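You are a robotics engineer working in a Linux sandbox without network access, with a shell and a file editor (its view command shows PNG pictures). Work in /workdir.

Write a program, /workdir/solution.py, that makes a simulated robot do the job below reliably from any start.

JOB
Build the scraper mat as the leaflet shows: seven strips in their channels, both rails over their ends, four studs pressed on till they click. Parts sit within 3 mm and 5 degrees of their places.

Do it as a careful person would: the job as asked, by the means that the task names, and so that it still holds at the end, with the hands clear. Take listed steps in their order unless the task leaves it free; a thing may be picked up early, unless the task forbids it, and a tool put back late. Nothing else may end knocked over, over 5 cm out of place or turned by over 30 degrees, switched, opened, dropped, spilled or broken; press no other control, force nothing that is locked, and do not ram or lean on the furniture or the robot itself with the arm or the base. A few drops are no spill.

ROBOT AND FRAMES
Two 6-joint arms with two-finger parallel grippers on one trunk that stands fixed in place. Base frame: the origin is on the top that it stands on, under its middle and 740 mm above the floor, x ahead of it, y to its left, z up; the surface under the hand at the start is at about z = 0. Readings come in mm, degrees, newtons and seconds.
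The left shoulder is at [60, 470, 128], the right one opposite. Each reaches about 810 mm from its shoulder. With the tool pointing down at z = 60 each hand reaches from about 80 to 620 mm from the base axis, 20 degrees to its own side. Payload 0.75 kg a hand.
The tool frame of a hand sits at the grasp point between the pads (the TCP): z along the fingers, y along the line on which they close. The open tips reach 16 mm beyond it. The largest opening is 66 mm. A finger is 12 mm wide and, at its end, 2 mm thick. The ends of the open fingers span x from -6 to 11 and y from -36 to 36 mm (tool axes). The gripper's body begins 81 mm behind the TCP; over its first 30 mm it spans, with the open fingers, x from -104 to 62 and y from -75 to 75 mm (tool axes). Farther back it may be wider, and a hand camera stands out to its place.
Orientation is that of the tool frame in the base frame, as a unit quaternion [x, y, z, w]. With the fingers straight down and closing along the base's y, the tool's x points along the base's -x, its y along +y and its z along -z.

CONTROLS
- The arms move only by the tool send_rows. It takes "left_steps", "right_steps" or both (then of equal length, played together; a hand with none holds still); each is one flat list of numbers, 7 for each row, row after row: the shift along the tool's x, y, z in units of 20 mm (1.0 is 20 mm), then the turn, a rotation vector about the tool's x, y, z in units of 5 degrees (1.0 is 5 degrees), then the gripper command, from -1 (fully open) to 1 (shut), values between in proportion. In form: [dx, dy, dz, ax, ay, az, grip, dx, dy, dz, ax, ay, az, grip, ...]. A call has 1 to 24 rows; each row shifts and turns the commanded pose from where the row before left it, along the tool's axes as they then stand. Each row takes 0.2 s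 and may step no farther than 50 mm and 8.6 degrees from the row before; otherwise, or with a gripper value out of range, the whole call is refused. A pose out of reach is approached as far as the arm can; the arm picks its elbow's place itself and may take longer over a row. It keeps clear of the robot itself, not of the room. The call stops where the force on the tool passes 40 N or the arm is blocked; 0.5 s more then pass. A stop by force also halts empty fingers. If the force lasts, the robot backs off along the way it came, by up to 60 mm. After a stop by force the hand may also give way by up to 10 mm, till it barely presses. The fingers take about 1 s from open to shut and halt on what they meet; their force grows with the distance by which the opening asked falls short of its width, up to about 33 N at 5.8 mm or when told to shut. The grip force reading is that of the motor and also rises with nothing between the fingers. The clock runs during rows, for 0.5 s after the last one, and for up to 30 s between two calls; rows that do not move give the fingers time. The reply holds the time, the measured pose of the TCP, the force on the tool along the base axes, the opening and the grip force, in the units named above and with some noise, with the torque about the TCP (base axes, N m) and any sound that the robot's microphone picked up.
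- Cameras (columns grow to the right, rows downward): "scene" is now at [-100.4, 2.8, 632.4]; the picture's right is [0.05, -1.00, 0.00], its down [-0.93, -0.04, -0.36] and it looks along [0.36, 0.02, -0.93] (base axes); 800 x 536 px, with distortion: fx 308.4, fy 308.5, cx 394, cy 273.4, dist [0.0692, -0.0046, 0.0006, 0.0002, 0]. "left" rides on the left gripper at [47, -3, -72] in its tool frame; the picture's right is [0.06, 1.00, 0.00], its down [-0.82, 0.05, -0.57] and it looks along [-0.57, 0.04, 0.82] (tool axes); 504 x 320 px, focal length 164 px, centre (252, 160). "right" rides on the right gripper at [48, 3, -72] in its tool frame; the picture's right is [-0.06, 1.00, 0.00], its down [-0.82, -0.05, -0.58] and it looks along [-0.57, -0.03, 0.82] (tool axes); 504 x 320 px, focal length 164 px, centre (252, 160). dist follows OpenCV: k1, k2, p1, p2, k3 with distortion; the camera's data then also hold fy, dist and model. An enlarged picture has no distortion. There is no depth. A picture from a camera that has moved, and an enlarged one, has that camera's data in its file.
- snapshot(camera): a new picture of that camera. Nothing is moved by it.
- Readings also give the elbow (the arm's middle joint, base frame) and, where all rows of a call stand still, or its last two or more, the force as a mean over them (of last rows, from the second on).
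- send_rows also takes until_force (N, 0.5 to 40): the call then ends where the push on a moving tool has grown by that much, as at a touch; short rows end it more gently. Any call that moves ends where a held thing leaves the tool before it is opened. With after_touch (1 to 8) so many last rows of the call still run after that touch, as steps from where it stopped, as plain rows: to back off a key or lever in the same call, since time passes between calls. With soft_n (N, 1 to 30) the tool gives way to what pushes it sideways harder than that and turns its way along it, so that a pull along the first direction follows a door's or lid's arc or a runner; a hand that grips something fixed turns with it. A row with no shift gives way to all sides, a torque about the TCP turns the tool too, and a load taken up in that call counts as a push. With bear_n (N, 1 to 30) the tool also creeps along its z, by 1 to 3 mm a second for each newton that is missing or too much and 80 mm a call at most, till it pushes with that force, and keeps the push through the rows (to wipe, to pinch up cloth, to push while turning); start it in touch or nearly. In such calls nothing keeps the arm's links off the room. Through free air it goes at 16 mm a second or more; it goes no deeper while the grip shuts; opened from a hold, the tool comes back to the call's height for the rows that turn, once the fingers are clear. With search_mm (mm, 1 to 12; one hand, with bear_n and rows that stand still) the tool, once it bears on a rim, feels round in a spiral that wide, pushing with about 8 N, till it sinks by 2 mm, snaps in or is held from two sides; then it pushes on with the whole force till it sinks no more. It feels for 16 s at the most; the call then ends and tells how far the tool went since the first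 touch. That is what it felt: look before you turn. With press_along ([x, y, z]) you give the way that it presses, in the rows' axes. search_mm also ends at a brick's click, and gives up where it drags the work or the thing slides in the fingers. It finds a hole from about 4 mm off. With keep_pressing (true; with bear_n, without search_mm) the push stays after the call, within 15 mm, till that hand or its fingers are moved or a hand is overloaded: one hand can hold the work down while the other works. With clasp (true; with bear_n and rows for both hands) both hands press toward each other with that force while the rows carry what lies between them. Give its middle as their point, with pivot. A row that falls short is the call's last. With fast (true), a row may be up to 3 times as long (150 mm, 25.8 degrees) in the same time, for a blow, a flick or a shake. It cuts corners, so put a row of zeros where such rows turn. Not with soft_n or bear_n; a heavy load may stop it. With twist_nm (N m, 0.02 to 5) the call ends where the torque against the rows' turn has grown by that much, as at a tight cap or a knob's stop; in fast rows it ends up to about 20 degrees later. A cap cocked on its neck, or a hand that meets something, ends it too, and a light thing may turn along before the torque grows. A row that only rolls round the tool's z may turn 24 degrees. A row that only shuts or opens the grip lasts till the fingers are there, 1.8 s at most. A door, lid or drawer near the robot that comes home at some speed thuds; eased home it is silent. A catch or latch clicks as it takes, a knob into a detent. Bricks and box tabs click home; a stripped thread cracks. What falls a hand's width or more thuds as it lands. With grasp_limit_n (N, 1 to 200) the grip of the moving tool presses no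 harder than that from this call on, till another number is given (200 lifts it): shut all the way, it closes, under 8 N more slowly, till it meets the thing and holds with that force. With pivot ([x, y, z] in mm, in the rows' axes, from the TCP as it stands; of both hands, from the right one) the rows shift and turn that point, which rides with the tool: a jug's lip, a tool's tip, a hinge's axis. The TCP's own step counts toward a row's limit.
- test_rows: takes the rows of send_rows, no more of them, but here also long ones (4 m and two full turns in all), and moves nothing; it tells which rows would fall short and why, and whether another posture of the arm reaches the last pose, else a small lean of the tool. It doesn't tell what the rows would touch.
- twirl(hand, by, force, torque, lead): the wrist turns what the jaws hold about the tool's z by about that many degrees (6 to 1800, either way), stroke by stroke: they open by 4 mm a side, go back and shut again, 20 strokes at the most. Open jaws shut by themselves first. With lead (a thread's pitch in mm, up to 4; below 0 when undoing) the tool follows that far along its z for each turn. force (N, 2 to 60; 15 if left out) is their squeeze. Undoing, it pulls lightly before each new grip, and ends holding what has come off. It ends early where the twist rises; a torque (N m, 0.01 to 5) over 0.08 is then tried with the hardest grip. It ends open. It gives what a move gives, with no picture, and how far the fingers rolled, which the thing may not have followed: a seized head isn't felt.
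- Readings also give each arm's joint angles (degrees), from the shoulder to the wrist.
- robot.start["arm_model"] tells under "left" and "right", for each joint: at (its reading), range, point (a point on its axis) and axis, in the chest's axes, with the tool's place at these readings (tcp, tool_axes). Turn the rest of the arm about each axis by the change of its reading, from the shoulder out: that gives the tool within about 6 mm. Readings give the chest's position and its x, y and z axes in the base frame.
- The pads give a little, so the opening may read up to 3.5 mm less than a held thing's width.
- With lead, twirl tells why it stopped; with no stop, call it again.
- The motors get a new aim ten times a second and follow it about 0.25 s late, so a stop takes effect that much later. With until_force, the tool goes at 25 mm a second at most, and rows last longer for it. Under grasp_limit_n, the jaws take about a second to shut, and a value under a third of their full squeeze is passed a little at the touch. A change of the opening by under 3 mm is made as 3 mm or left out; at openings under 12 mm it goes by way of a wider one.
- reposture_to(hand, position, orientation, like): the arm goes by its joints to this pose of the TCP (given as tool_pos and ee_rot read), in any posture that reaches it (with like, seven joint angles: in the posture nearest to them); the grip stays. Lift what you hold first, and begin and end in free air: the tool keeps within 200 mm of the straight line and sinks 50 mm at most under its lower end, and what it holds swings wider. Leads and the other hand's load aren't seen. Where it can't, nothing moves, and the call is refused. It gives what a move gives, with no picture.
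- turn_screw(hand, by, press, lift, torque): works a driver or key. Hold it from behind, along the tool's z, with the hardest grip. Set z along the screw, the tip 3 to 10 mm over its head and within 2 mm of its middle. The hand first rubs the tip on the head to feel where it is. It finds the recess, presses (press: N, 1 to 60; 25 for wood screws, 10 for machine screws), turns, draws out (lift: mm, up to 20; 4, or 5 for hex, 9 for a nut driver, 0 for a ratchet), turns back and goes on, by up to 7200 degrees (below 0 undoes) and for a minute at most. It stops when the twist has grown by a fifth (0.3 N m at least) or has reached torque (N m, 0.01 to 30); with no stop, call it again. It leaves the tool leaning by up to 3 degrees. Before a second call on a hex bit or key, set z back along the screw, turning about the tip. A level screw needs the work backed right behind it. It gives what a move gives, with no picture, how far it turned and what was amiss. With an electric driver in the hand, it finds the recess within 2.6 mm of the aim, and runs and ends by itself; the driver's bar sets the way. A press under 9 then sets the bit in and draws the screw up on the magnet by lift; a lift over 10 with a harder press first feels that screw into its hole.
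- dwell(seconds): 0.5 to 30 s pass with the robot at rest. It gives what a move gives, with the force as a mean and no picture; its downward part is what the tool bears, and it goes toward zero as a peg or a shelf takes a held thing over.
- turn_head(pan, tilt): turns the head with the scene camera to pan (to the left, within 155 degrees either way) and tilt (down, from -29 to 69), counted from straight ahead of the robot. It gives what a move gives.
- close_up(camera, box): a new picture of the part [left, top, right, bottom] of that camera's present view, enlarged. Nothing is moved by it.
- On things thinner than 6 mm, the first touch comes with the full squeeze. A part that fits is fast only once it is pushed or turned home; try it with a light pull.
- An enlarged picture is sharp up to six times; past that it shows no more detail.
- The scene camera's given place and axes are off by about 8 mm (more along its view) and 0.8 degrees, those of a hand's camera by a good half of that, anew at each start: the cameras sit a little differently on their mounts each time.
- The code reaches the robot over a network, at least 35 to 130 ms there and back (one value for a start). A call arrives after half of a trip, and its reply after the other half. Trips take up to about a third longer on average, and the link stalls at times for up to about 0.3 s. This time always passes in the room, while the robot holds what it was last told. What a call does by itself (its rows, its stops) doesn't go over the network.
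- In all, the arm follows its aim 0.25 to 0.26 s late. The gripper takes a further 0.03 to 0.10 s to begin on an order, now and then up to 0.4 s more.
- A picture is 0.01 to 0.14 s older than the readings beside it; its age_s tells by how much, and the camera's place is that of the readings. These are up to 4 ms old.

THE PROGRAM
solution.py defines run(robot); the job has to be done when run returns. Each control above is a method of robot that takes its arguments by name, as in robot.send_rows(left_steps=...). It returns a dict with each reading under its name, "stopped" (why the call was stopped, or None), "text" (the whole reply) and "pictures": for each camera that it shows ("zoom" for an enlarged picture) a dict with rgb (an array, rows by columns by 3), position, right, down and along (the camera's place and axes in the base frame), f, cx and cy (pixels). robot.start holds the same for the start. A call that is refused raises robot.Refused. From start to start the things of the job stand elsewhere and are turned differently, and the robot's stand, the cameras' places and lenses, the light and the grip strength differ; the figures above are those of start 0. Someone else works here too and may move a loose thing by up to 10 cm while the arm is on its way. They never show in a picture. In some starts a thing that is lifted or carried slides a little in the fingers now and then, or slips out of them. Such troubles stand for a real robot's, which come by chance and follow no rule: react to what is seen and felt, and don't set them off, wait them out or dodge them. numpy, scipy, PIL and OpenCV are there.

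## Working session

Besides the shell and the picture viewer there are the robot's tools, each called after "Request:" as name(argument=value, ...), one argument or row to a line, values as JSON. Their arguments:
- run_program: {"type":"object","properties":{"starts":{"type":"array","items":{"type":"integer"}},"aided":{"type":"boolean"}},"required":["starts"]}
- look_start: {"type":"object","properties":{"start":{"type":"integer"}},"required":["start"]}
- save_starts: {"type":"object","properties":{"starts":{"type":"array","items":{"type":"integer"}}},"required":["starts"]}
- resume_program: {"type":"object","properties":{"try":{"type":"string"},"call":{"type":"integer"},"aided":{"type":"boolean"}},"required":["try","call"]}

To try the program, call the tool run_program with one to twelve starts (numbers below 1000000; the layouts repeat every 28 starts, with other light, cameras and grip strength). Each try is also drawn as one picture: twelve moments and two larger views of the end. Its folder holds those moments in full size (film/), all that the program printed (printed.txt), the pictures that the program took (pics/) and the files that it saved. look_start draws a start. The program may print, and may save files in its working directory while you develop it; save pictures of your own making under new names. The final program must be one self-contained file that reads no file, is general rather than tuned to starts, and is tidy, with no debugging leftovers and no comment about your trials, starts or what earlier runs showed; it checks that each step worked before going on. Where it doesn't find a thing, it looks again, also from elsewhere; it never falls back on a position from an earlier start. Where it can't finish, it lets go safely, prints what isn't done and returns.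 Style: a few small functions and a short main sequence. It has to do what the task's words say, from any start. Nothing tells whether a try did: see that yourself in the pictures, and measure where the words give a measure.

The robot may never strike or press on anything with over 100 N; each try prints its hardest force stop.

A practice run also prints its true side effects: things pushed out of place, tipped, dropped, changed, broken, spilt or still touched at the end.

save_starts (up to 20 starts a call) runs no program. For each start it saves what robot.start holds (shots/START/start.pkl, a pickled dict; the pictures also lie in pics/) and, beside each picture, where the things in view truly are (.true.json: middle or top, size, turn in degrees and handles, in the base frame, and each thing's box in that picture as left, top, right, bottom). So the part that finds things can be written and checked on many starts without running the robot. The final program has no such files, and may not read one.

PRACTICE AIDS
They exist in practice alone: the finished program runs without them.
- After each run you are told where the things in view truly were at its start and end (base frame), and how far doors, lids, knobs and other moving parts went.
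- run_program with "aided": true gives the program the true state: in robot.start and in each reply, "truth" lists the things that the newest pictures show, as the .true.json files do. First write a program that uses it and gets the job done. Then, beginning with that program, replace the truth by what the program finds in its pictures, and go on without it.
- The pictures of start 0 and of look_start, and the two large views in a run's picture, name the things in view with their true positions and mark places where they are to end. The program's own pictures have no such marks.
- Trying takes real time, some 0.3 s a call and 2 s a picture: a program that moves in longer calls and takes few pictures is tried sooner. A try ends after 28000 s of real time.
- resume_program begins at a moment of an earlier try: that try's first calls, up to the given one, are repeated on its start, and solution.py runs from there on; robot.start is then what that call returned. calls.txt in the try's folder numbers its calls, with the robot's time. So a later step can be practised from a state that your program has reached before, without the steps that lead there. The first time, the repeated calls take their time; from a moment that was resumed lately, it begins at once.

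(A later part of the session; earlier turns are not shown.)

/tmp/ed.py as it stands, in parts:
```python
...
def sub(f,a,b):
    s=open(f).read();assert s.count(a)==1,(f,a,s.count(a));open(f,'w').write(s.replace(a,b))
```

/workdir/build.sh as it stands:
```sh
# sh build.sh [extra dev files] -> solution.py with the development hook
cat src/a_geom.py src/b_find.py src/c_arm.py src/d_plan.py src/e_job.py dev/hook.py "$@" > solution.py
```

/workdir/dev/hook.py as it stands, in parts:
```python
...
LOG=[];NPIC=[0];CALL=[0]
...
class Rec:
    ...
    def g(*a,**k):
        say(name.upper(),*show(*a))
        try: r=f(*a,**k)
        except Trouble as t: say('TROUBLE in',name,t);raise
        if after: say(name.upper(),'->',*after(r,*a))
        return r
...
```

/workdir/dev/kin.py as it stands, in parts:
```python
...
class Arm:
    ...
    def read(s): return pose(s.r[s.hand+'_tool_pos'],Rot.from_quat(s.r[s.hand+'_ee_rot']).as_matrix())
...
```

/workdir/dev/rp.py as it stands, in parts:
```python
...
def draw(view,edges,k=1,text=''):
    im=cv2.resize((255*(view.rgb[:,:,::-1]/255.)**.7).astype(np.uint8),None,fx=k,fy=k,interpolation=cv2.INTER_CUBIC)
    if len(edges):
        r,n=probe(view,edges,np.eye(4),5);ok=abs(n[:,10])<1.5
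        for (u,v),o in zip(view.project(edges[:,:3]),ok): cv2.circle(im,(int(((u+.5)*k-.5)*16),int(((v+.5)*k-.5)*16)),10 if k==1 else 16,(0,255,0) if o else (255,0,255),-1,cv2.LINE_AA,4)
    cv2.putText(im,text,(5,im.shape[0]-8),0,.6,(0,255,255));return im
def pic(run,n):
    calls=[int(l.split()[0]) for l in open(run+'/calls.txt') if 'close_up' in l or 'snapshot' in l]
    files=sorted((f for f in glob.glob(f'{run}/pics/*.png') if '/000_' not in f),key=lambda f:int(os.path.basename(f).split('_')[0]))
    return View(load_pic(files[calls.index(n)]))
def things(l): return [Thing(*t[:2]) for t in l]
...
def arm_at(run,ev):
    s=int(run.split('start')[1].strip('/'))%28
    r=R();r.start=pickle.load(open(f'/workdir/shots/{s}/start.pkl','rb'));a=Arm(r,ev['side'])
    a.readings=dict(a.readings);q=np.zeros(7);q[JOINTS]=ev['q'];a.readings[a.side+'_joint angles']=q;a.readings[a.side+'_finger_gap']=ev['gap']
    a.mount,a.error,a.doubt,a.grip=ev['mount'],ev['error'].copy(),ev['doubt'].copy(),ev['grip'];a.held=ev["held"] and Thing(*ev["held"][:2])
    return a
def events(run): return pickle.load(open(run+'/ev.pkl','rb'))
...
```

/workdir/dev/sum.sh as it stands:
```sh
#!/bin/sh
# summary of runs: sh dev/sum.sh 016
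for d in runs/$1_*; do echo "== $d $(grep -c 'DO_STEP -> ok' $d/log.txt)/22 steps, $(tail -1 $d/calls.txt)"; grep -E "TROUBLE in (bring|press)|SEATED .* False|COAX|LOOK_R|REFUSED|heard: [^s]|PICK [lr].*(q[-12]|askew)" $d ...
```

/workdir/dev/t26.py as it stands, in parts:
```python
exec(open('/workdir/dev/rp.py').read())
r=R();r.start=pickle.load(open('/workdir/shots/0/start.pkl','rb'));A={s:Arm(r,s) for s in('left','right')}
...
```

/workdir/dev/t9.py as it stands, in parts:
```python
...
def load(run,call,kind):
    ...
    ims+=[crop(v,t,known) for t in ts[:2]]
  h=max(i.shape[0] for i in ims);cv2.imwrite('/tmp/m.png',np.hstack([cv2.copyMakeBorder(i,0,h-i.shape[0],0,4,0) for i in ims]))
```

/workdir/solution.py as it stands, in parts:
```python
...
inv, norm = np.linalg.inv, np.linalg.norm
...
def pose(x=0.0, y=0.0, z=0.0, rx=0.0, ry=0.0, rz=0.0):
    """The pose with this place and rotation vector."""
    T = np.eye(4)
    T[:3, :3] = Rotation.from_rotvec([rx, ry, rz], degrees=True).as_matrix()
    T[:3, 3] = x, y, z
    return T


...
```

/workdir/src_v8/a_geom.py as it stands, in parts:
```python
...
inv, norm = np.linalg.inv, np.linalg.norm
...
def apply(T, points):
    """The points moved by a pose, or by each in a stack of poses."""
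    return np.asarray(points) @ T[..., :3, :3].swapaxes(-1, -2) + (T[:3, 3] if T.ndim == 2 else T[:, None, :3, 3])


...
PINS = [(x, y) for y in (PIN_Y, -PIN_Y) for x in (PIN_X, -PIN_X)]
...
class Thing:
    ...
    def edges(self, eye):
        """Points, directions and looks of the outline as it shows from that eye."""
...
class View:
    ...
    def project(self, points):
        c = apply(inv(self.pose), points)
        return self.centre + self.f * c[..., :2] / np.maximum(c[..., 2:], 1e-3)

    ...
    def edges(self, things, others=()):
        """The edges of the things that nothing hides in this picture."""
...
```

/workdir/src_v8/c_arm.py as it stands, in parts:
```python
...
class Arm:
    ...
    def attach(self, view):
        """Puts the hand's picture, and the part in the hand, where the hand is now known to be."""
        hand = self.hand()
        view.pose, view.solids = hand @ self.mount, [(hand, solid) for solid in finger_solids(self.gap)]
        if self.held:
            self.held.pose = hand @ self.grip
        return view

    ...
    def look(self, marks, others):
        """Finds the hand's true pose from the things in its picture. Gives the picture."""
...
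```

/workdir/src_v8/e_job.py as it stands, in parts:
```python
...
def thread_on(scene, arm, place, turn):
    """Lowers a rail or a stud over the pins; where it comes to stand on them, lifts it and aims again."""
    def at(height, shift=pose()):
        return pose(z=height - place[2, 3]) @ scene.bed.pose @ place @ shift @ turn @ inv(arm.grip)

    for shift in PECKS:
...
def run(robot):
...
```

```bash
cd /workdir && cat > /tmp/v1.py <<'E'
exec(open('/workdir/dev/rp.py').read())
def last_look(run,call):
    ev=[e for e in events(run) if e['what']=='look' and e['call']<call][-1];c=ev['call']+1
    a=arm_at(run,ev);v=pic(run,c);a.view=lambda:a.attach(v)
    marks=things(ev['marks']);others=marks+things(ev['others'])+[a.held]
    a.look(marks,others)
    im=draw(v,v.edges(marks+[a.held],others),1,f'{run[-3:]} {c}')
    for x,y in PINS:
        for z in(20,27):
            u=v.project(apply(marks[0].pose,[(x,y,z)]))[0]
            if abs(u).max()<2000: cv2.drawMarker(im,(int(u[0]),int(u[1])),(0,0,255),0,8)
    return im
ims=[last_look('runs/'+r,c) for r,c in(('026_start346',497),('028_start387',541),('025_start320',576),('023_start256',568))]
print(ims[0].shape)
h,w=ims[0].shape[:2]
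cv2.imwrite('/tmp/m.png',np.vstack([np.hstack(ims[:2]),np.hstack(ims[2:])]))
E
python3 /tmp/v1.py
```

```text
(320, 504, 3)
```

View /tmp/m.png

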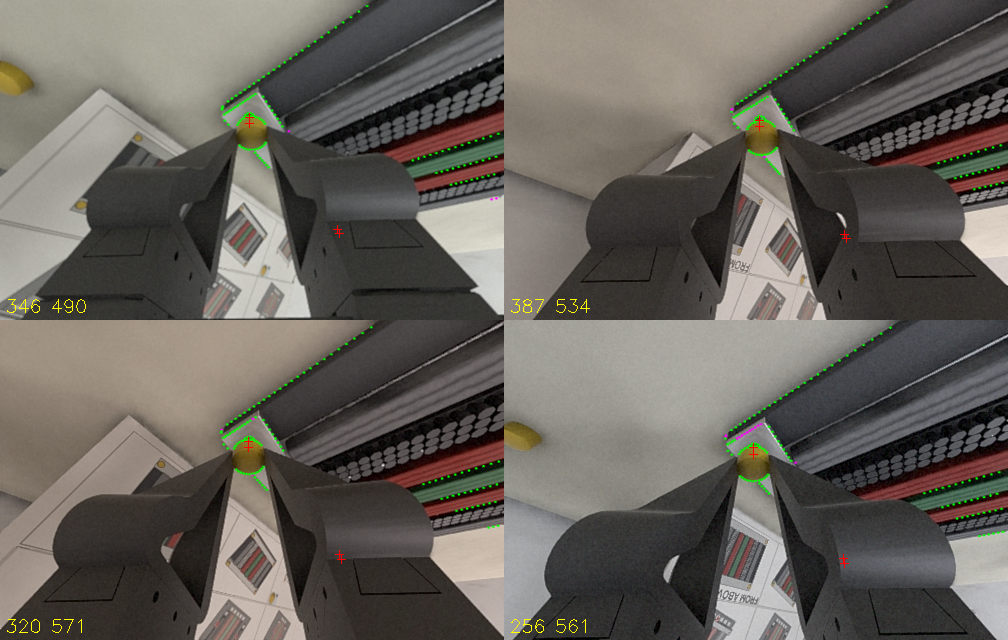

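```bash
cd /workdir && cat > dev/t28.py <<'E'
import glob,re,numpy as np,sys,pickle
np.set_printoptions(precision=1,suppress=True,linewidth=220)
def vec(s): return np.array([float(x) for x in re.findall(r'-?\d+\.?\d*(?:e[-+]\d+)?',s)])
rows=[]
for f in sorted(sum((glob.glob(f'runs/{p}_start*/log.txt') for p in sys.argv[1:] or ['02[0-9]']),[])):
    L=open(f).read().split('\n');kind=None;LOG={e['call']:e for e in pickle.load(open(f.replace('.txt','.pkl'),'rb'))}
    for i,l in enumerate(L):
        if ' PICK ' in l and '->' not in l: kind=l.split()[3];side=l.split()[2];i0=i
        if 'THREAD_ON ->' in l and kind=='stud':
            c=int(l[1:l.index(']')]);H=LOG[c]['hand'];ax=H[:2,0]/np.linalg.norm(H[:2,0]);ay=np.array([-ax[1],ax[0]])
            p=vec(l.split('->')[1]);pin=np.sign(p[:2])*(108,138);d=p[:2]-pin
            res=[x for x in L[i:i+14] if 'SEATED' in x or 'DO_STEP ->' in x];ok=not res or 'False' not in res[0]
            S=[x for x in L[i0:i] if 'SIGHT ->' in x];g=[vec(x.split('grip')[1]) for x in S]
            s=vec(S[-1].split('->')[1].split('grip')[0])[:2]-pin
            aim=LOG[c-2]['hand'][:2,3];moved=H[:2,3]-aim
            above=[int(x.split()[7]) for j,x in enumerate(L[i0:i]) if 'learn' in x and ' 100 ' in x][1::2]
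            rows.append(dict(ok=ok,side=side[0],pin=tuple(np.sign(p[:2]).astype(int)),dx=d@ax,dy=d@ay,z=p[2],lean=np.degrees(np.arcsin(H[2,0])),head=np.degrees(np.arctan2(*-ax[::-1])),n=len(S),above=max(above),g=g[-1][:3],dg=g[-1][:3]-g[0][:3]))
for key in sorted({(r['side'],r['pin']) for r in rows}):
    s=[r for r in rows if (r['side'],r['pin'])==key];o=[r for r in s if r['ok']]
    f=lambda k,t=o:'%s %.1f±%.1f'%(k,np.mean([r[k] for r in t]),np.std([r[k] for r in t]))
    print(key[0],[int(v) for v in key[1]],len(s),'fail',len(s)-len(o),'repeck',sum(r['n']>3 for r in s),f('dx'),f('dy'),f('z'),f('lean'),f('head'),f('above'),'dg',np.mean([r['dg'] for r in o],0))
for r in rows:
    if not r['ok']: print(r['side'],'dx %.1f dy %.1f lean %.0f head %.0f n %d above %d'%tuple(r[k] for k in('dx','dy','lean','head','n','above')),r['g'],r['dg'])
E
python3 dev/t28.py
```

```text
l [-1, -1] 3 fail 0 repeck 0 dx -0.5±0.1 dy 0.1±0.6 z 20.5±0.7 lean -24.3±0.2 head -60.3±0.2 above 0.0±0.0 dg [ 0.  0. -0.]
l [-1, 1] 75 fail 0 repeck 3 dx -0.6±0.7 dy -0.0±0.4 z 19.2±0.9 lean 0.2±4.6 head -59.6±3.5 above 1.7±11.8 dg [ 0.1  0.  -0.4]
l [1, 1] 94 fail 1 repeck 11 dx -0.8±0.7 dy -0.1±0.5 z 20.7±1.1 lean -7.9±11.0 head -52.3±22.4 above 7.8±6.7 dg [0. 0. 0.]
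r [-1, -1] 91 fail 2 repeck 5 dx -0.6±0.7 dy -0.0±0.7 z 20.0±1.1 lean 2.7±14.9 head 64.4±17.1 above 3.4±15.4 dg [ 0.1 -0.  -0.2]
r [-1, 1] 18 fail 0 repeck 6 dx -0.8±0.6 dy 0.1±0.5 z 20.6±1.0 lean -22.6±11.6 head 58.4±45.1 above 5.6±22.9 dg [-0.   0.  -0.2]
r [1, -1] 103 fail 11 repeck 12 dx -0.7±0.7 dy 0.1±0.7 z 20.6±1.4 lean -7.6±11.9 head 58.1±49.0 above 8.3±15.2 dg [-0.  -0.  -0.2]
r dx -1.4 dy 0.1 lean -24 head 60 n 3 above 24 [-2.5 -0.  -5.4] [ 0.1  0.  -0.1]
r dx 0.1 dy 1.0 lean -12 head 59 n 3 above 2 [-0.  -0.1 -5. ] [-0.2  0.   0. ]
r dx -0.6 dy -0.6 lean -12 head 59 n 3 above 9 [-2.3 -0.  -5.7] [-0.1 -0.  -0.1]
r dx 0.1 dy 0.9 lean -11 head 60 n 3 above 9 [ 1.4 -0.  -5.6] [0. 0. 0.]
r dx -0.0 dy -0.9 lean -12 head 61 n 3 above 1 [-0.8 -0.  -4.7] [-0.1  0.   0.1]
r dx 1.0 dy -0.8 lean -12 head 60 n 3 above 7 [-1.1 -0.1 -6.2] [-0.1  0.   0.2]
r dx 2.3 dy -0.8 lean -12 head 60 n 3 above 100 [-2.  -0.1 -7.6] [ 0.   0.  -0.1]
r dx 0.7 dy 0.3 lean -12 head 60 n 3 above 0 [-1.4  0.1 -4. ] [ 0.   0.  -0.1]
r dx 1.0 dy -1.1 lean -0 head 60 n 3 above 0 [-0.3  0.  -5.1] [-0.2  0.   0.1]
r dx 0.3 dy 0.2 lean -12 head 59 n 3 above 5 [-0.9 -0.1 -4.8] [ 0.1 -0.1  0. ]
r dx 2.1 dy 1.1 lean 16 head 150 n 7 above 26 [ 1.2 -0.2 -4.2] [ 0.6 -0.1 -1.1]
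r dx 1.4 dy 0.2 lean -13 head 60 n 3 above 9 [-2.  -0.1 -5.2] [-0.3  0.  -0.4]
l dx -1.9 dy -0.4 lean -34 head -60 n 3 above 14 [-1.5  0.  -5.1] [0.2 0.  0.1]
r dx 0.4 dy -0.1 lean -12 head 60 n 3 above 1 [-1.2 -0.1 -4.1] [ 0.  -0.1 -0.1]
```

```bash
cd /workdir && cat > dev/t29.py <<'E'
import glob,re,numpy as np,sys,pickle
np.set_printoptions(precision=1,suppress=True,linewidth=220)
def vec(s): return np.array([float(x) for x in re.findall(r'-?\d+\.?\d*(?:e[-+]\d+)?',s)])
rows=[]
for f in sorted(sum((glob.glob(f'runs/{p}_start*/log.txt') for p in sys.argv[1:] or ['02[0-9]']),[])):
    L=open(f).read().split('\n');kind=None;LOG={e['call']:e for e in pickle.load(open(f.replace('.txt','.pkl'),'rb'))}
    for i,l in enumerate(L):
        if ' PICK ' in l and '->' not in l: kind=l.split()[3];side=l.split()[2];i0=i
        if 'TROUBLE in thread_on' in l and kind=='rail': print(f[5:17],l[:70])
        if 'THREAD_ON ->' in l and kind=='rail':
            c=int(l[1:l.index(']')]);H=LOG[c]['hand'];ax=H[:2,0]/np.linalg.norm(H[:2,0]);ay=np.array([-ax[1],ax[0]])
            p=vec(l.split('->')[1]);pin=np.sign(p[:2])*(108,0);d=p[:2]-pin
            res=[x for x in L[i:i+14] if 'SEATED' in x or 'DO_STEP ->' in x];ok=not res or 'False' not in res[0]
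            S=[x for x in L[i0:i] if 'SIGHT ->' in x]
            rows.append(dict(ok=ok,side=side[0],pin=int(np.sign(p[0])),dx=d@ax,dy=d@ay,z=p[2],rz=abs(p[5])-90 if p[5]>0 else p[5]+90,lean=np.degrees(np.arcsin(H[2,0])),head=np.degrees(np.arctan2(*-ax[::-1])),n=len(S),f=f[5:17],c=c))
for key in sorted({(r['side'],r['pin']) for r in rows}):
    s=[r for r in rows if (r['side'],r['pin'])==key];o=[r for r in s if r['ok']]
    f=lambda k,t=o:'%s %.2f±%.2f'%(k,np.mean([r[k] for r in t]),np.std([r[k] for r in t]))
    print(key,len(s),'fail',len(s)-len(o),'repeck',sum(r['n']>3 for r in s),f('dx'),f('dy'),f('rz'),f('z'),f('lean'),f('head'))
for r in rows:
    if not r['ok']: print(r['f'],r['c'],r['side'],r['pin'],'dx %.1f dy %.1f rz %.1f z %.1f lean %.0f head %.0f n %d'%tuple(r[k] for k in('dx','dy','rz','z','lean','head','n')))
E
python3 dev/t29.py
```

```text
020_start181 [399] TROUBLE in thread_on it doesn't go over the pins
020_start183 [364] TROUBLE in thread_on stopped in row 4 (right hand): the held thi
026_start317 [339] TROUBLE in thread_on stopped in row 9 (right hand): the held thi
026_start357 [410] TROUBLE in thread_on it doesn't go over the pins
028_start383 [356] TROUBLE in thread_on it doesn't go over the pins
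('l', -1) 21 fail 2 repeck 7 dx -0.06±0.53 dy -0.34±0.48 rz -0.01±0.11 z 20.22±1.19 lean 0.37±4.28 head -90.10±0.70
('l', 1) 79 fail 3 repeck 22 dx 0.13±0.56 dy -0.58±0.57 rz -0.08±0.15 z 20.02±1.34 lean -1.81±9.55 head -75.98±48.50
('r', -1) 72 fail 9 repeck 24 dx -0.25±0.54 dy 0.46±0.51 rz -0.00±0.14 z 20.39±1.50 lean -16.18±7.71 head 89.93±0.45
('r', 1) 14 fail 1 repeck 2 dx -0.22±0.50 dy 0.37±0.85 rz -0.04±0.13 z 20.27±1.24 lean -1.62±24.03 head 6.86±89.92
021_start197 305 r 1 dx -0.7 dy -0.9 rz -0.3 z 19.6 lean 24 head -90 n 3
021_start200 403 r -1 dx -0.3 dy 0.5 rz -0.3 z 18.6 lean -18 head 90 n 7
022_start226 395 r -1 dx -0.7 dy -1.1 rz 0.4 z 21.8 lean -24 head 90 n 9
022_start243 349 l -1 dx 0.4 dy 0.2 rz -0.4 z 20.6 lean -0 head -90 n 3
023_start253 319 l -1 dx -0.1 dy 1.0 rz 0.2 z 19.4 lean 1 head -89 n 3
023_start262 406 r -1 dx -0.2 dy -0.0 rz 0.0 z 20.8 lean -24 head 90 n 3
023_start269 380 r -1 dx 1.0 dy -0.7 rz 0.3 z 20.0 lean -12 head 90 n 3
024_start262 370 r -1 dx -0.5 dy -1.5 rz 0.3 z 21.4 lean -24 head 90 n 3
024_start302 269 l 1 dx -0.2 dy 0.7 rz 0.3 z 22.9 lean -11 head -91 n 3
025_start308 356 r -1 dx 0.2 dy 2.2 rz -0.4 z 21.9 lean -12 head 90 n 3
025_start316 390 r -1 dx 0.1 dy -0.4 rz 0.3 z 19.4 lean -23 head 90 n 5
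025_start323 398 r -1 dx 0.6 dy -0.2 rz 0.3 z 19.5 lean -23 head 90 n 3
026_start357 306 l 1 dx 1.4 dy 0.7 rz -0.4 z 22.0 lean -13 head -90 n 3
026_start357 495 r -1 dx 0.5 dy -0.5 rz 0.3 z 20.2 lean -12 head 92 n 9
028_start373 340 l 1 dx 0.8 dy -0.9 rz -0.6 z 22.4 lean 25 head 88 n 7
```

```bash
cd /workdir && cat > /tmp/e1.py <<'E'
exec(open('/tmp/ed.py').read())
f='src/e_job.py'
sub(f,'''    def at(height, shift=pose()):
        return pose(z=height - place[2, 3]) @ scene.bed.pose @ place @ shift @ turn @ inv(arm.grip)
''','''    trim = pose(-0.6 * (arm.held.kind == "stud"))       # a held stud looks a little farther from the camera than it is

    def at(height, shift=pose()):
        return pose(z=height - place[2, 3]) @ scene.bed.pose @ place @ shift @ turn @ inv(arm.grip) @ trim
''')
E
python3 /tmp/e1.py && sh build.sh && awk 'length>120' src/*.py | wc -l && python3 -c "import ast;ast.parse(open('solution.py').read())" && cp -r src src_v9
```

```text
0
```

Request:
run_program(
  starts=[392,393,395,398,400,402,404,405,408,410,414,416],
)

```text
start 392: the program ran to its end; ended at 712 s after 582 calls; force stops 0; side effects: none; picture: runs/029_start392/film.png
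truly, at the start (base frame, mm): grey felt strip middle [260.0, -206.0, 11.0], turned -95.0 degrees; black brush strip middle [333.0, 242.0, 11.0], turned -92.0 degrees; red felt strip middle [254.0, 373.0, 11.0], turned -91.0 degrees; green felt strip middle [249.0, -296.0, 11.0], turned -86.0 degrees; red felt strip middle [189.0, -147.0, 11.0], turned 95.0 degrees; black brush strip middle [290.0, 415.0, 11.0], turned -90.0 degrees; grey felt strip middle [393.0, 316.0, 11.0], turned 95.0 degrees; locking rail middle [402.0, 476.0, 4.0], turned 1.0 degrees; locking rail middle [318.0, -382.0, 4.0], turned 179.0 degrees; yellow press stud middle [447.0, -157.0, 6.0], turned -105.0 degrees; yellow press stud middle [511.0, -267.0, 6.0], turned -166.0 degrees; yellow press stud middle [-4.0, -198.0, 6.0], turned 75.0 degrees; yellow press stud middle [453.0, -252.0, 6.0], turned -100.0 degrees
truly, at the end (base frame, mm): grey felt strip middle [294.0, -58.0, 16.0], turned -90.0 degrees; black brush strip middle [294.0, -21.0, 16.0], turned -90.0 degrees; red felt strip middle [295.0, 86.0, 16.0], turned -90.0 degrees; green felt strip middle [295.0, 50.0, 16.0], turned 90.0 degrees; red felt strip middle [295.0, 14.0, 16.0], turned 90.0 degrees; black brush strip middle [294.0, 122.0, 16.0], turned -90.0 degrees; grey felt strip middle [294.0, 159.0, 16.0], turned 90.0 degrees; locking rail middle [403.0, 51.0, 16.0], turned -90.0 degrees; locking rail middle [186.0, 51.0, 16.0], turned -90.0 degrees; yellow press stud middle [187.0, -88.0, 26.0], turned -109.0 degrees; yellow press stud middle [186.0, 188.0, 26.0], turned -110.0 degrees; yellow press stud middle [402.0, 188.0, 26.0], turned 45.0 degrees; yellow press stud middle [403.0, -88.0, 26.0], turned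 -47.0 degrees
brush: it is no longer there
The mat is built.

start 393: the program ran to its end; ended at 683 s after 574 calls; force stops 0; side effects: none; picture: runs/029_start393/film.png
truly, at the start (base frame, mm): grey felt strip middle [396.0, -258.0, 11.0], turned -86.0 degrees; black brush strip middle [324.0, 231.0, 11.0], turned -83.0 degrees; red felt strip middle [368.0, 558.0, 11.0], turned 111.0 degrees; green felt strip middle [293.0, -355.0, 11.0], turned -92.0 degrees; red felt strip middle [273.0, -192.0, 11.0], turned -88.0 degrees; black brush strip middle [340.0, 372.0, 11.0], turned -93.0 degrees; grey felt strip middle [361.0, 300.0, 11.0], turned -96.0 degrees; locking rail middle [352.0, 436.0, 4.0], turned -176.0 degrees; locking rail middle [320.0, -474.0, 4.0], turned -16.0 degrees; yellow press stud middle [123.0, -142.0, 6.0], turned -44.0 degrees; yellow press stud middle [588.0, -341.0, 6.0], turned 33.0 degrees; yellow press stud middle [448.0, -195.0, 6.0], turned 63.0 degrees; yellow press stud middle [209.0, -264.0, 6.0], turned 37.0 degrees; rubber mat bed middle [345.0, 0.0, 14.0], turned -90.0 degrees; leaflet middle [606.0, 48.0, 133.0], turned -87.0 degrees
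truly, at the end (base frame, mm): grey felt strip middle [344.0, -108.0, 16.0], turned -90.0 degrees; black brush strip middle [344.0, -72.0, 16.0], turned 90.0 degrees; red felt strip middle [345.0, 37.0, 16.0], turned 90.0 degrees; green felt strip middle [344.0, 0.0, 16.0], turned -90.0 degrees; red felt strip middle [344.0, -36.0, 16.0], turned -90.0 degrees; black brush strip middle [344.0, 73.0, 16.0], turned -90.0 degrees; grey felt strip middle [344.0, 109.0, 16.0], turned -90.0 degrees; locking rail middle [237.0, 0.0, 16.0], turned 90.0 degrees; locking rail middle [453.0, 0.0, 16.0], turned -90.0 degrees; yellow press stud middle [453.0, 138.0, 26.0], turned 14.0 degrees; yellow press stud middle [237.0, 138.0, 26.0], turned 91.0 degrees; yellow press stud middle [237.0, -138.0, 26.0], turned 34.0 degrees; yellow press stud middle [453.0, -138.0, 26.0], turned 37.0 degrees
red: it is no longer there
The mat is built.

start 395: the program ran to its end; ended at 752 s after 601 calls; force stops 2, the hardest at 40 N; side effects: none; picture: runs/029_start395/film.png
truly, at the start (base frame, mm): grey felt strip middle [332.0, -203.0, 11.0], turned -93.0 degrees; black brush strip middle [228.0, 234.0, 11.0], turned -90.0 degrees; red felt strip middle [315.0, 359.0, 11.0], turned -89.0 degrees; green felt strip middle [340.0, -260.0, 11.0], turned -90.0 degrees; red felt strip middle [281.0, -138.0, 11.0], turned -86.0 degrees; black brush strip middle [362.0, 414.0, 11.0], turned -89.0 degrees; grey felt strip middle [413.0, 303.0, 11.0], turned -86.0 degrees; locking rail middle [364.0, 544.0, 4.0], turned -146.0 degrees; locking rail middle [445.0, -325.0, 4.0], turned -2.0 degrees; yellow press stud middle [574.0, -240.0, 6.0], turned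 -2.0 degrees; yellow press stud middle [89.0, -231.0, 6.0], turned -138.0 degrees; yellow press stud middle [177.0, -392.0, 6.0], turned -156.0 degrees; yellow press stud middle [503.0, -20.0, 6.0], turned 161.0 degrees; rubber mat bed middle [345.0, 50.0, 14.0], turned -90.0 degrees; leaflet middle [629.0, 50.0, 133.0], turned -90.0 degrees
truly, at the end (base frame, mm): grey felt strip middle [344.0, -58.0, 16.0], turned -90.0 degrees; black brush strip middle [344.0, -22.0, 16.0], turned -90.0 degrees; red felt strip middle [344.0, 86.0, 16.0], turned -90.0 degrees; green felt strip middle [345.0, 50.0, 16.0], turned 90.0 degrees; red felt strip middle [344.0, 14.0, 16.0], turned 90.0 degrees; black brush strip middle [344.0, 122.0, 16.0], turned -90.0 degrees; grey felt strip middle [344.0, 158.0, 16.0], turned -90.0 degrees; locking rail middle [452.0, 51.0, 16.0], turned 90.0 degrees; locking rail middle [236.0, 50.0, 16.0], turned 90.0 degrees; yellow press stud middle [452.0, -88.0, 26.0], turned 33.0 degrees; yellow press stud middle [452.0, 188.0, 26.0], turned 139.0 degrees; yellow press stud middle [236.0, 188.0, 26.0], turned -156.0 degrees; yellow press stud middle [236.0, -88.0, 26.0], turned 177.0 degrees
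stud: stopped in row 3 (right hand): the force on the tool passed its limit at 40 N (the readings are from after the stop); the commanded pose is now the measured one
stud: stopped in row 3 (right hand): the force on the tool passed its limit at 40 N (the readings are from after the stop); the commanded pose is now the measured one
The mat is built.

start 398: the program ran to its end; ended at 812 s after 666 calls; force stops 0; side effects: none; picture: runs/029_start398/film.png
truly, at the start (base frame, mm): grey felt strip middle [505.0, -273.0, 11.0], turned -81.0 degrees; black brush strip middle [288.0, 296.0, 11.0], turned -87.0 degrees; red felt strip middle [459.0, 409.0, 11.0], turned -93.0 degrees; green felt strip middle [241.0, -187.0, 11.0], turned -69.0 degrees; red felt strip middle [354.0, -86.0, 11.0], turned -88.0 degrees; black brush strip middle [315.0, 485.0, 11.0], turned -86.0 degrees; grey felt strip middle [397.0, 352.0, 11.0], turned -93.0 degrees; locking rail middle [437.0, 604.0, 4.0], turned -25.0 degrees; locking rail middle [518.0, -376.0, 4.0], turned 179.0 degrees; yellow press stud middle [277.0, -320.0, 6.0], turned -61.0 degrees; yellow press stud middle [96.0, -151.0, 6.0], turned 59.0 degrees; yellow press stud middle [410.0, -197.0, 6.0], turned 26.0 degrees; yellow press stud middle [154.0, -279.0, 6.0], turned 95.0 degrees; rubber mat bed middle [345.0, 100.0, 14.0], turned -90.0 degrees; leaflet middle [602.0, 74.0, 133.0], turned -88.0 degrees
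truly, at the end (base frame, mm): grey felt strip middle [345.0, -7.0, 16.0], turned -90.0 degrees; black brush strip middle [345.0, 29.0, 16.0], turned -90.0 degrees; red felt strip middle [345.0, 138.0, 16.0], turned -90.0 degrees; green felt strip middle [346.0, 101.0, 16.0], turned 90.0 degrees; red felt strip middle [346.0, 65.0, 16.0], turned 90.0 degrees; black brush strip middle [344.0, 174.0, 16.0], turned -90.0 degrees; grey felt strip middle [344.0, 209.0, 16.0], turned -90.0 degrees; locking rail middle [453.0, 102.0, 16.0], turned -90.0 degrees; locking rail middle [237.0, 101.0, 16.0], turned -90.0 degrees; yellow press stud middle [237.0, -37.0, 26.0], turned -22.0 degrees; yellow press stud middle [453.0, 239.0, 26.0], turned 129.0 degrees; yellow press stud middle [453.0, -37.0, 26.0], turned 54.0 degrees; yellow press stud middle [237.0, 239.0, 26.0], turned 34.0 degrees
grey: the hand's camera doesn't show what it should
The mat is built.

start 400: the program ran to its end; ended at 745 s after 580 calls; force stops 0; side effects: none; picture: runs/029_start400/film.png
truly, at the start (base frame, mm): grey felt strip middle [377.0, -186.0, 11.0], turned -71.0 degrees; black brush strip middle [319.0, 308.0, 11.0], turned -88.0 degrees; red felt strip middle [358.0, 419.0, 11.0], turned -90.0 degrees; green felt strip middle [68.0, -202.0, 11.0], turned -175.0 degrees; red felt strip middle [365.0, -92.0, 11.0], turned -97.0 degrees; black brush strip middle [303.0, 491.0, 11.0], turned -73.0 degrees; grey felt strip middle [353.0, 374.0, 11.0], turned -87.0 degrees; locking rail middle [501.0, 591.0, 4.0], turned -1.0 degrees; locking rail middle [360.0, -325.0, 4.0], turned 0.0 degrees; yellow press stud middle [211.0, -140.0, 6.0], turned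 -79.0 degrees; yellow press stud middle [330.0, -278.0, 6.0], turned -3.0 degrees; yellow press stud middle [529.0, -280.0, 6.0], turned -117.0 degrees; yellow press stud middle [419.0, -430.0, 6.0], turned 50.0 degrees; rubber mat bed middle [345.0, 100.0, 14.0], turned -90.0 degrees; leaflet middle [611.0, 213.0, 133.0], turned -94.0 degrees
truly, at the end (base frame, mm): grey felt strip middle [344.0, -5.0, 16.0], turned 90.0 degrees; black brush strip middle [344.0, 31.0, 16.0], turned -90.0 degrees; red felt strip middle [345.0, 139.0, 16.0], turned -90.0 degrees; green felt strip middle [345.0, 103.0, 16.0], turned -90.0 degrees; red felt strip middle [345.0, 67.0, 16.0], turned 90.0 degrees; black brush strip middle [344.0, 175.0, 16.0], turned -90.0 degrees; grey felt strip middle [344.0, 211.0, 16.0], turned -90.0 degrees; locking rail middle [453.0, 103.0, 16.0], turned -90.0 degrees; locking rail middle [236.0, 102.0, 16.0], turned 90.0 degrees; yellow press stud middle [452.0, 241.0, 26.0], turned -16.0 degrees; yellow press stud middle [237.0, -35.0, 26.0], turned 31.0 degrees; yellow press stud middle [453.0, -35.0, 26.0], turned -92.0 degrees; yellow press stud middle [236.0, 241.0, 26.0], turned 175.0 degrees
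rail: the hand's camera doesn't show what it should
The mat is built.

start 402: the program ran to its end; ended at 702 s after 559 calls; force stops 0; side effects: none; picture: runs/029_start402/film.png
truly, at the start (base frame, mm): grey felt strip middle [354.0, -148.0, 11.0], turned -88.0 degrees; black brush strip middle [348.0, 306.0, 11.0], turned -88.0 degrees; red felt strip middle [327.0, 418.0, 11.0], turned -99.0 degrees; green felt strip middle [315.0, -214.0, 11.0], turned -92.0 degrees; red felt strip middle [501.0, -95.0, 11.0], turned 0.0 degrees; black brush strip middle [326.0, 504.0, 11.0], turned 88.0 degrees; grey felt strip middle [317.0, 358.0, 11.0], turned -90.0 degrees; locking rail middle [296.0, 625.0, 4.0], turned -151.0 degrees; locking rail middle [379.0, -319.0, 4.0], turned 1.0 degrees; yellow press stud middle [577.0, -149.0, 6.0], turned 173.0 degrees; yellow press stud middle [96.0, 6.0, 6.0], turned 15.0 degrees; yellow press stud middle [169.0, -61.0, 6.0], turned -76.0 degrees; yellow press stud middle [386.0, -266.0, 6.0], turned -140.0 degrees; rubber mat bed middle [345.0, 100.0, 14.0], turned -90.0 degrees; leaflet middle [629.0, 100.0, 133.0], turned -90.0 degrees
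truly, at the end (base frame, mm): grey felt strip middle [344.0, -7.0, 16.0], turned -90.0 degrees; black brush strip middle [344.0, 30.0, 16.0], turned -90.0 degrees; red felt strip middle [345.0, 138.0, 16.0], turned -90.0 degrees; green felt strip middle [346.0, 102.0, 16.0], turned 90.0 degrees; red felt strip middle [345.0, 66.0, 16.0], turned 90.0 degrees; black brush strip middle [344.0, 174.0, 16.0], turned 90.0 degrees; grey felt strip middle [344.0, 210.0, 16.0], turned -90.0 degrees; locking rail middle [453.0, 101.0, 16.0], turned 90.0 degrees; locking rail middle [237.0, 101.0, 16.0], turned 90.0 degrees; yellow press stud middle [237.0, -36.0, 26.0], turned 52.0 degrees; yellow press stud middle [237.0, 240.0, 26.0], turned -45.0 degrees; yellow press stud middle [453.0, 240.0, 26.0], turned -73.0 degrees; yellow press stud middle [453.0, -36.0, 26.0], turned -106.0 degrees
The mat is built.

start 404: the program ran to its end; ended at 804 s after 626 calls; force stops 0; side effects: none; picture: runs/029_start404/film.png
truly, at the start (base frame, mm): grey felt strip middle [322.0, -166.0, 11.0], turned -92.0 degrees; black brush strip middle [336.0, 291.0, 11.0], turned -91.0 degrees; red felt strip middle [316.0, 406.0, 11.0], turned 92.0 degrees; green felt strip middle [340.0, -210.0, 11.0], turned -90.0 degrees; red felt strip middle [336.0, -101.0, 11.0], turned -96.0 degrees; black brush strip middle [432.0, 463.0, 11.0], turned -84.0 degrees; grey felt strip middle [359.0, 340.0, 11.0], turned -90.0 degrees; locking rail middle [378.0, 550.0, 4.0], turned -6.0 degrees; locking rail middle [179.0, -274.0, 4.0], turned -173.0 degrees; yellow press stud middle [301.0, -355.0, 6.0], turned -105.0 degrees; yellow press stud middle [380.0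, -294.0, 6.0], turned 69.0 degrees; yellow press stud middle [318.0, -419.0, 6.0], turned -74.0 degrees; yellow press stud middle [228.0, -428.0, 6.0], turned -104.0 degrees
truly, at the end (base frame, mm): grey felt strip middle [344.0, -7.0, 16.0], turned -90.0 degrees; black brush strip middle [344.0, 29.0, 16.0], turned -90.0 degrees; red felt strip middle [343.0, 137.0, 16.0], turned 90.0 degrees; green felt strip middle [344.0, 101.0, 16.0], turned 91.0 degrees; red felt strip middle [344.0, 65.0, 16.0], turned 91.0 degrees; black brush strip middle [343.0, 173.0, 16.0], turned -90.0 degrees; grey felt strip middle [342.0, 209.0, 16.0], turned -90.0 degrees; locking rail middle [452.0, 102.0, 16.0], turned -90.0 degrees; locking rail middle [235.0, 100.0, 16.0], turned -90.0 degrees; yellow press stud middle [450.0, 240.0, 26.0], turned -130.0 degrees; yellow press stud middle [234.0, 238.0, 26.0], turned 50.0 degrees; yellow press stud middle [452.0, -36.0, 26.0], turned -16.0 degrees; yellow press stud middle [236.0, -38.0, 26.0], turned -74.0 degrees
grey: stopped in row 6 (right hand): the held thing left the tool; the commanded pose is now the measured one
The mat is built.

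start 405: the program ran to its end; ended at 776 s after 636 calls; force stops 0; side effects: none; picture: runs/029_start405/film.png
truly, at the start (base frame, mm): grey felt strip middle [389.0, -157.0, 11.0], turned -86.0 degrees; black brush strip middle [370.0, 298.0, 11.0], turned -80.0 degrees; red felt strip middle [339.0, 416.0, 11.0], turned -91.0 degrees; green felt strip middle [273.0, -243.0, 11.0], turned -93.0 degrees; red felt strip middle [247.0, -88.0, 11.0], turned -91.0 degrees; black brush strip middle [432.0, 488.0, 11.0], turned -85.0 degrees; grey felt strip middle [359.0, 364.0, 11.0], turned -90.0 degrees; locking rail middle [421.0, 604.0, 4.0], turned -156.0 degrees; locking rail middle [583.0, -303.0, 4.0], turned -86.0 degrees; yellow press stud middle [429.0, -304.0, 6.0], turned -70.0 degrees; yellow press stud middle [95.0, 74.0, 6.0], turned -78.0 degrees; yellow press stud middle [194.0, -187.0, 6.0], turned 123.0 degrees; yellow press stud middle [523.0, -388.0, 6.0], turned -84.0 degrees; rubber mat bed middle [345.0, 100.0, 14.0], turned -90.0 degrees
truly, at the end (base frame, mm): grey felt strip middle [345.0, -7.0, 16.0], turned -90.0 degrees; black brush strip middle [345.0, 29.0, 16.0], turned -90.0 degrees; red felt strip middle [346.0, 137.0, 16.0], turned -90.0 degrees; green felt strip middle [346.0, 101.0, 16.0], turned 90.0 degrees; red felt strip middle [345.0, 65.0, 16.0], turned 90.0 degrees; black brush strip middle [345.0, 173.0, 16.0], turned -90.0 degrees; grey felt strip middle [345.0, 209.0, 16.0], turned -90.0 degrees; locking rail middle [454.0, 101.0, 16.0], turned 90.0 degrees; locking rail middle [237.0, 101.0, 16.0], turned -90.0 degrees; yellow press stud middle [237.0, 239.0, 26.0], turned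 -97.0 degrees; yellow press stud middle [453.0, 239.0, 26.0], turned -13.0 degrees; yellow press stud middle [453.0, -37.0, 26.0], turned 122.0 degrees; yellow press stud middle [237.0, -37.0, 26.0], turned -27.0 degrees
The mat is built.

start 408: the program ran to its end; ended at 770 s after 641 calls; force stops 0; side effects: none; picture: runs/029_start408/film.png
truly, at the start (base frame, mm): grey felt strip middle [329.0, -162.0, 11.0], turned -97.0 degrees; black brush strip middle [273.0, 287.0, 11.0], turned 87.0 degrees; red felt strip middle [419.0, 414.0, 11.0], turned 85.0 degrees; green felt strip middle [524.0, -263.0, 11.0], turned 102.0 degrees; red felt strip middle [338.0, -87.0, 11.0], turned -91.0 degrees; black brush strip middle [340.0, 465.0, 11.0], turned -90.0 degrees; grey felt strip middle [421.0, 348.0, 11.0], turned -94.0 degrees; locking rail middle [349.0, 554.0, 4.0], turned 169.0 degrees; locking rail middle [147.0, -94.0, 4.0], turned 102.0 degrees; yellow press stud middle [473.0, -144.0, 6.0], turned 80.0 degrees; yellow press stud middle [318.0, -240.0, 6.0], turned -80.0 degrees; yellow press stud middle [558.0, -175.0, 6.0], turned -91.0 degrees; yellow press stud middle [225.0, -309.0, 6.0], turned -40.0 degrees; rubber mat bed middle [345.0, 100.0, 14.0], turned -90.0 degrees; leaflet middle [617.0, 81.0, 133.0], turned -89.0 degrees
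truly, at the end (base frame, mm): grey felt strip middle [344.0, -7.0, 16.0], turned -90.0 degrees; black brush strip middle [344.0, 29.0, 16.0], turned 90.0 degrees; red felt strip middle [345.0, 137.0, 16.0], turned 90.0 degrees; green felt strip middle [346.0, 101.0, 16.0], turned -90.0 degrees; red felt strip middle [346.0, 65.0, 16.0], turned 90.0 degrees; black brush strip middle [345.0, 173.0, 16.0], turned -90.0 degrees; grey felt strip middle [345.0, 209.0, 16.0], turned -90.0 degrees; locking rail middle [237.0, 101.0, 16.0], turned 90.0 degrees; locking rail middle [453.0, 101.0, 16.0], turned 90.0 degrees; yellow press stud middle [453.0, -37.0, 26.0], turned 82.0 degrees; yellow press stud middle [453.0, 239.0, 26.0], turned 12.0 degrees; yellow press stud middle [237.0, -37.0, 26.0], turned 113.0 degrees; yellow press stud middle [237.0, 239.0, 26.0], turned 20.0 degrees
The mat is built.

start 410: the program ran to its end; ended at 947 s after 763 calls; force stops 1, the hardest at 40 N; side effects: none; picture: runs/029_start410/film.png
truly, at the start (base frame, mm): grey felt strip middle [374.0, -151.0, 11.0], turned -84.0 degrees; black brush strip middle [385.0, 297.0, 11.0], turned -92.0 degrees; red felt strip middle [315.0, 408.0, 11.0], turned -90.0 degrees; green felt strip middle [180.0, -212.0, 11.0], turned -90.0 degrees; red felt strip middle [356.0, -92.0, 11.0], turned -91.0 degrees; black brush strip middle [368.0, 481.0, 11.0], turned -103.0 degrees; grey felt strip middle [321.0, 353.0, 11.0], turned -95.0 degrees; locking rail middle [290.0, 566.0, 4.0], turned -3.0 degrees; locking rail middle [405.0, -394.0, 4.0], turned -149.0 degrees; yellow press stud middle [175.0, -54.0, 6.0], turned 3.0 degrees; yellow press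 stud middle [440.0, -249.0, 6.0], turned 119.0 degrees; yellow press stud middle [116.0, -40.0, 6.0], turned -138.0 degrees; yellow press stud middle [83.0, -307.0, 6.0], turned -50.0 degrees; rubber mat bed middle [345.0, 100.0, 14.0], turned -90.0 degrees; leaflet middle [616.0, 86.0, 133.0], turned -89.0 degrees
truly, at the end (base frame, mm): grey felt strip middle [343.0, -6.0, 16.0], turned -90.0 degrees; black brush strip middle [343.0, 31.0, 16.0], turned -90.0 degrees; red felt strip middle [342.0, 139.0, 16.0], turned -89.0 degrees; green felt strip middle [343.0, 103.0, 16.0], turned 90.0 degrees; red felt strip middle [342.0, 67.0, 16.0], turned 91.0 degrees; black brush strip middle [341.0, 175.0, 16.0], turned -90.0 degrees; grey felt strip middle [341.0, 211.0, 16.0], turned -90.0 degrees; locking rail middle [450.0, 103.0, 16.0], turned -90.0 degrees; locking rail middle [234.0, 102.0, 16.0], turned -89.0 degrees; yellow press stud middle [233.0, 240.0, 26.0], turned 4.0 degrees; yellow press stud middle [452.0, -34.0, 26.0], turned -153.0 degrees; yellow press stud middle [449.0, 242.0, 26.0], turned -138.0 degrees; yellow press stud middle [236.0, -36.0, 26.0], turned -82.0 degrees
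stud: stopped in row 3 (right hand): the force on the tool passed its limit at 40 N (the readings are from after the stop); the commanded pose is now the measured one
stud: it doesn't go over the pins
The mat is built.

start 414: the program ran to its end; ended at 674 s after 559 calls; force stops 0; side effects: none; picture: runs/029_start414/film.png
truly, at the start (base frame, mm): grey felt strip middle [350.0, -197.0, 11.0], turned -88.0 degrees; black brush strip middle [305.0, 231.0, 11.0], turned -92.0 degrees; red felt strip middle [417.0, 380.0, 11.0], turned -94.0 degrees; green felt strip middle [337.0, -298.0, 11.0], turned -119.0 degrees; red felt strip middle [283.0, -135.0, 11.0], turned -91.0 degrees; black brush strip middle [416.0, 452.0, 11.0], turned -99.0 degrees; grey felt strip middle [458.0, 321.0, 11.0], turned 89.0 degrees; locking rail middle [439.0, 609.0, 4.0], turned -177.0 degrees; locking rail middle [365.0, -440.0, 4.0], turned -10.0 degrees; yellow press stud middle [146.0, 82.0, 6.0], turned -53.0 degrees; yellow press stud middle [142.0, -34.0, 6.0], turned -178.0 degrees; yellow press stud middle [593.0, -215.0, 6.0], turned 69.0 degrees; yellow press stud middle [98.0, -94.0, 6.0], turned -125.0 degrees; rubber mat bed middle [345.0, 50.0, 14.0], turned -90.0 degrees; leaflet middle [616.0, 52.0, 133.0], turned -88.0 degrees
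truly, at the end (base frame, mm): grey felt strip middle [344.0, -59.0, 16.0], turned -90.0 degrees; black brush strip middle [344.0, -23.0, 16.0], turned 90.0 degrees; red felt strip middle [344.0, 84.0, 16.0], turned -90.0 degrees; green felt strip middle [345.0, 49.0, 16.0], turned 90.0 degrees; red felt strip middle [343.0, 12.0, 16.0], turned 90.0 degrees; black brush strip middle [343.0, 121.0, 16.0], turned -90.0 degrees; grey felt strip middle [343.0, 157.0, 16.0], turned 90.0 degrees; locking rail middle [452.0, 48.0, 16.0], turned 90.0 degrees; locking rail middle [236.0, 48.0, 16.0], turned 90.0 degrees; yellow press stud middle [236.0, 186.0, 26.0], turned -24.0 degrees; yellow press stud middle [452.0, 187.0, 26.0], turned -144.0 degrees; yellow press stud middle [236.0, -90.0, 26.0], turned -112.0 degrees; yellow press stud middle [452.0, -89.0, 26.0], turned 179.0 degrees
The mat is built.

start 416: the program ran to its end; ended at 721 s after 596 calls; force stops 0; side effects: none; picture: runs/029_start416/film.png
truly, at the start (base frame, mm): grey felt strip middle [344.0, -143.0, 11.0], turned -92.0 degrees; black brush strip middle [316.0, 291.0, 11.0], turned -89.0 degrees; red felt strip middle [472.0, 477.0, 11.0], turned -89.0 degrees; green felt strip middle [353.0, -223.0, 11.0], turned -91.0 degrees; red felt strip middle [351.0, -90.0, 11.0], turned -89.0 degrees; black brush strip middle [399.0, 622.0, 11.0], turned -82.0 degrees; grey felt strip middle [254.0, 345.0, 11.0], turned 89.0 degrees; locking rail middle [360.0, 525.0, 4.0], turned 0.0 degrees; locking rail middle [213.0, -305.0, 4.0], turned -175.0 degrees; yellow press stud middle [171.0, -209.0, 6.0], turned 100.0 degrees; yellow press stud middle [152.0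, 60.0, 6.0], turned -149.0 degrees; yellow press stud middle [100.0, -71.0, 6.0], turned -132.0 degrees; yellow press stud middle [106.0, -145.0, 6.0], turned -156.0 degrees; rubber mat bed middle [345.0, 100.0, 14.0], turned -90.0 degrees; leaflet middle [618.0, 174.0, 133.0], turned -93.0 degrees
truly, at the end (base frame, mm): grey felt strip middle [345.0, -4.0, 16.0], turned -90.0 degrees; black brush strip middle [344.0, 32.0, 16.0], turned -90.0 degrees; red felt strip middle [345.0, 139.0, 16.0], turned -90.0 degrees; green felt strip middle [346.0, 103.0, 16.0], turned 90.0 degrees; red felt strip middle [345.0, 67.0, 16.0], turned 90.0 degrees; black brush strip middle [345.0, 175.0, 16.0], turned -90.0 degrees; grey felt strip middle [345.0, 211.0, 16.0], turned 90.0 degrees; locking rail middle [453.0, 103.0, 16.0], turned -90.0 degrees; locking rail middle [237.0, 103.0, 16.0], turned -90.0 degrees; yellow press stud middle [237.0, -35.0, 26.0], turned 102.0 degrees; yellow press stud middle [453.0, 241.0, 26.0], turned -121.0 degrees; yellow press stud middle [237.0, 241.0, 26.0], turned -156.0 degrees; yellow press stud middle [453.0, -35.0, 26.0], turned 173.0 degrees
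grey: it is no longer there
The mat is built.
```

```bash
cd /workdir; for d in runs/029_*; do echo -n "$(grep -c 'heard: snap' $d/log.txt) "; done; echo; sh dev/sum.sh 029 | grep -v "SEATED"; python3 dev/t27.py 029 | head -5; python3 dev/t28.py 029 | cut -c1-110
```

```text
4 4 4 4 4 4 4 4 4 4 4 4 
== runs/029_start392 22/22 steps, 582 712.3 s send_rows
[161] TROUBLE in bring it is no longer there
== runs/029_start393 22/22 steps, 574 682.8 s send_rows
[64] TROUBLE in bring it is no longer there
== runs/029_start395 22/22 steps, 601 751.5 s send_rows
[528] TROUBLE in press stopped in row 3 (right hand): the force on the tool passed its limit at 40 N (the readings are from a
[552] TROUBLE in press stopped in row 3 (right hand): the force on the tool passed its limit at 40 N (the readings are from a
== runs/029_start398 22/22 steps, 666 812.2 s send_rows
[266] TROUBLE in bring the hand's camera doesn't show what it should
== runs/029_start400 22/22 steps, 580 745.2 s send_rows
[297] TROUBLE in bring the hand's camera doesn't show what it should
== runs/029_start402 22/22 steps, 559 702.2 s send_rows
== runs/029_start404 22/22 steps, 626 804.0 s send_rows
[256] TROUBLE in bring stopped in row 6 (right hand): the held thing left the tool; the commanded pose is now the measured on
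[269] PICK right grey [ 329.8 -149.1   12.     0.     0.    -5.3] q-1  cost 4.3 hold [0. 0. 1. 0. 0. 0.] goal [ 350.  -172.6 
== runs/029_start405 22/22 steps, 636 776.0 s send_rows
== runs/029_start408 22/22 steps, 641 769.5 s send_rows
== runs/029_start410 22/22 steps, 763 946.9 s send_rows
[488] TROUBLE in press stopped in row 3 (right hand): the force on the tool passed its limit at 40 N (the readings are from a
[595] TROUBLE in bring it doesn't go over the pins
[611] PICK right stud [411.5 -66.8   9.6  -0.    0.   73.7] q1  cost 6.5 hold [  0.   -0.    0.7   0.  -34.    0. ] goal [ 37
[630] PICK right stud [ 375.3 -163.1    4.9   -0.    -0.    -0.9] q2  cost 5.1 hold [  0.    0.    0.2 -18.8  18.8  88.6] goa
[649] PICK right stud [ 402.  -162.     9.6   -0.     0.   179. ] q1  cost 8.5 hold [  0.    0.   -0.4 -18.8   0.  179. ] goa
== runs/029_start414 22/22 steps, 559 673.7 s send_rows
[345] COAX_RAIL [-107.7   -0.6   18.    -2.2    1.    90.1] [246.5 -81.8  12. ]
== runs/029_start416 22/22 steps, 596 721.2 s send_rows
[273] TROUBLE in bring it is no longer there
49 0
ok: off [1.1 2.  2.5] z [18.2 19.  20.5 21.9 23. ] Fz [ 5.   7.  12.1] gripz [-7.7 -6.6 -4.7 -3.4]
lean 0 6 23 0
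lean 6 18 15 0
lean 18 29 7 0
l [-1, 1] 11 fail 0 repeck 2 dx -1.1±0.4 dy 0.0±0.4 z 19.3±0.7 lean 0.2±4.9 head -59.8±0.3 above 0.0±0.0 dg [ 
l [1, 1] 12 fail 0 repeck 1 dx -0.9±0.3 dy 0.0±0.4 z 20.5±1.0 lean -8.3±10.9 head -47.4±14.8 above 8.2±7.2 dg 
r [-1, -1] 12 fail 0 repeck 1 dx -0.8±1.0 dy -0.2±0.7 z 20.6±1.2 lean 5.2±14.5 head 70.1±22.5 above 3.3±7.6 dg
r [-1, 1] 1 fail 0 repeck 0 dx -0.1±0.0 dy 0.4±0.0 z 20.6±0.0 lean -23.8±0.0 head 59.8±0.0 above 0.0±0.0 dg [0
r [1, -1] 13 fail 0 repeck 0 dx -1.4±0.8 dy 0.2±0.6 z 21.0±1.2 lean -13.4±7.7 head 60.2±11.8 above 8.2±7.8 dg 
```

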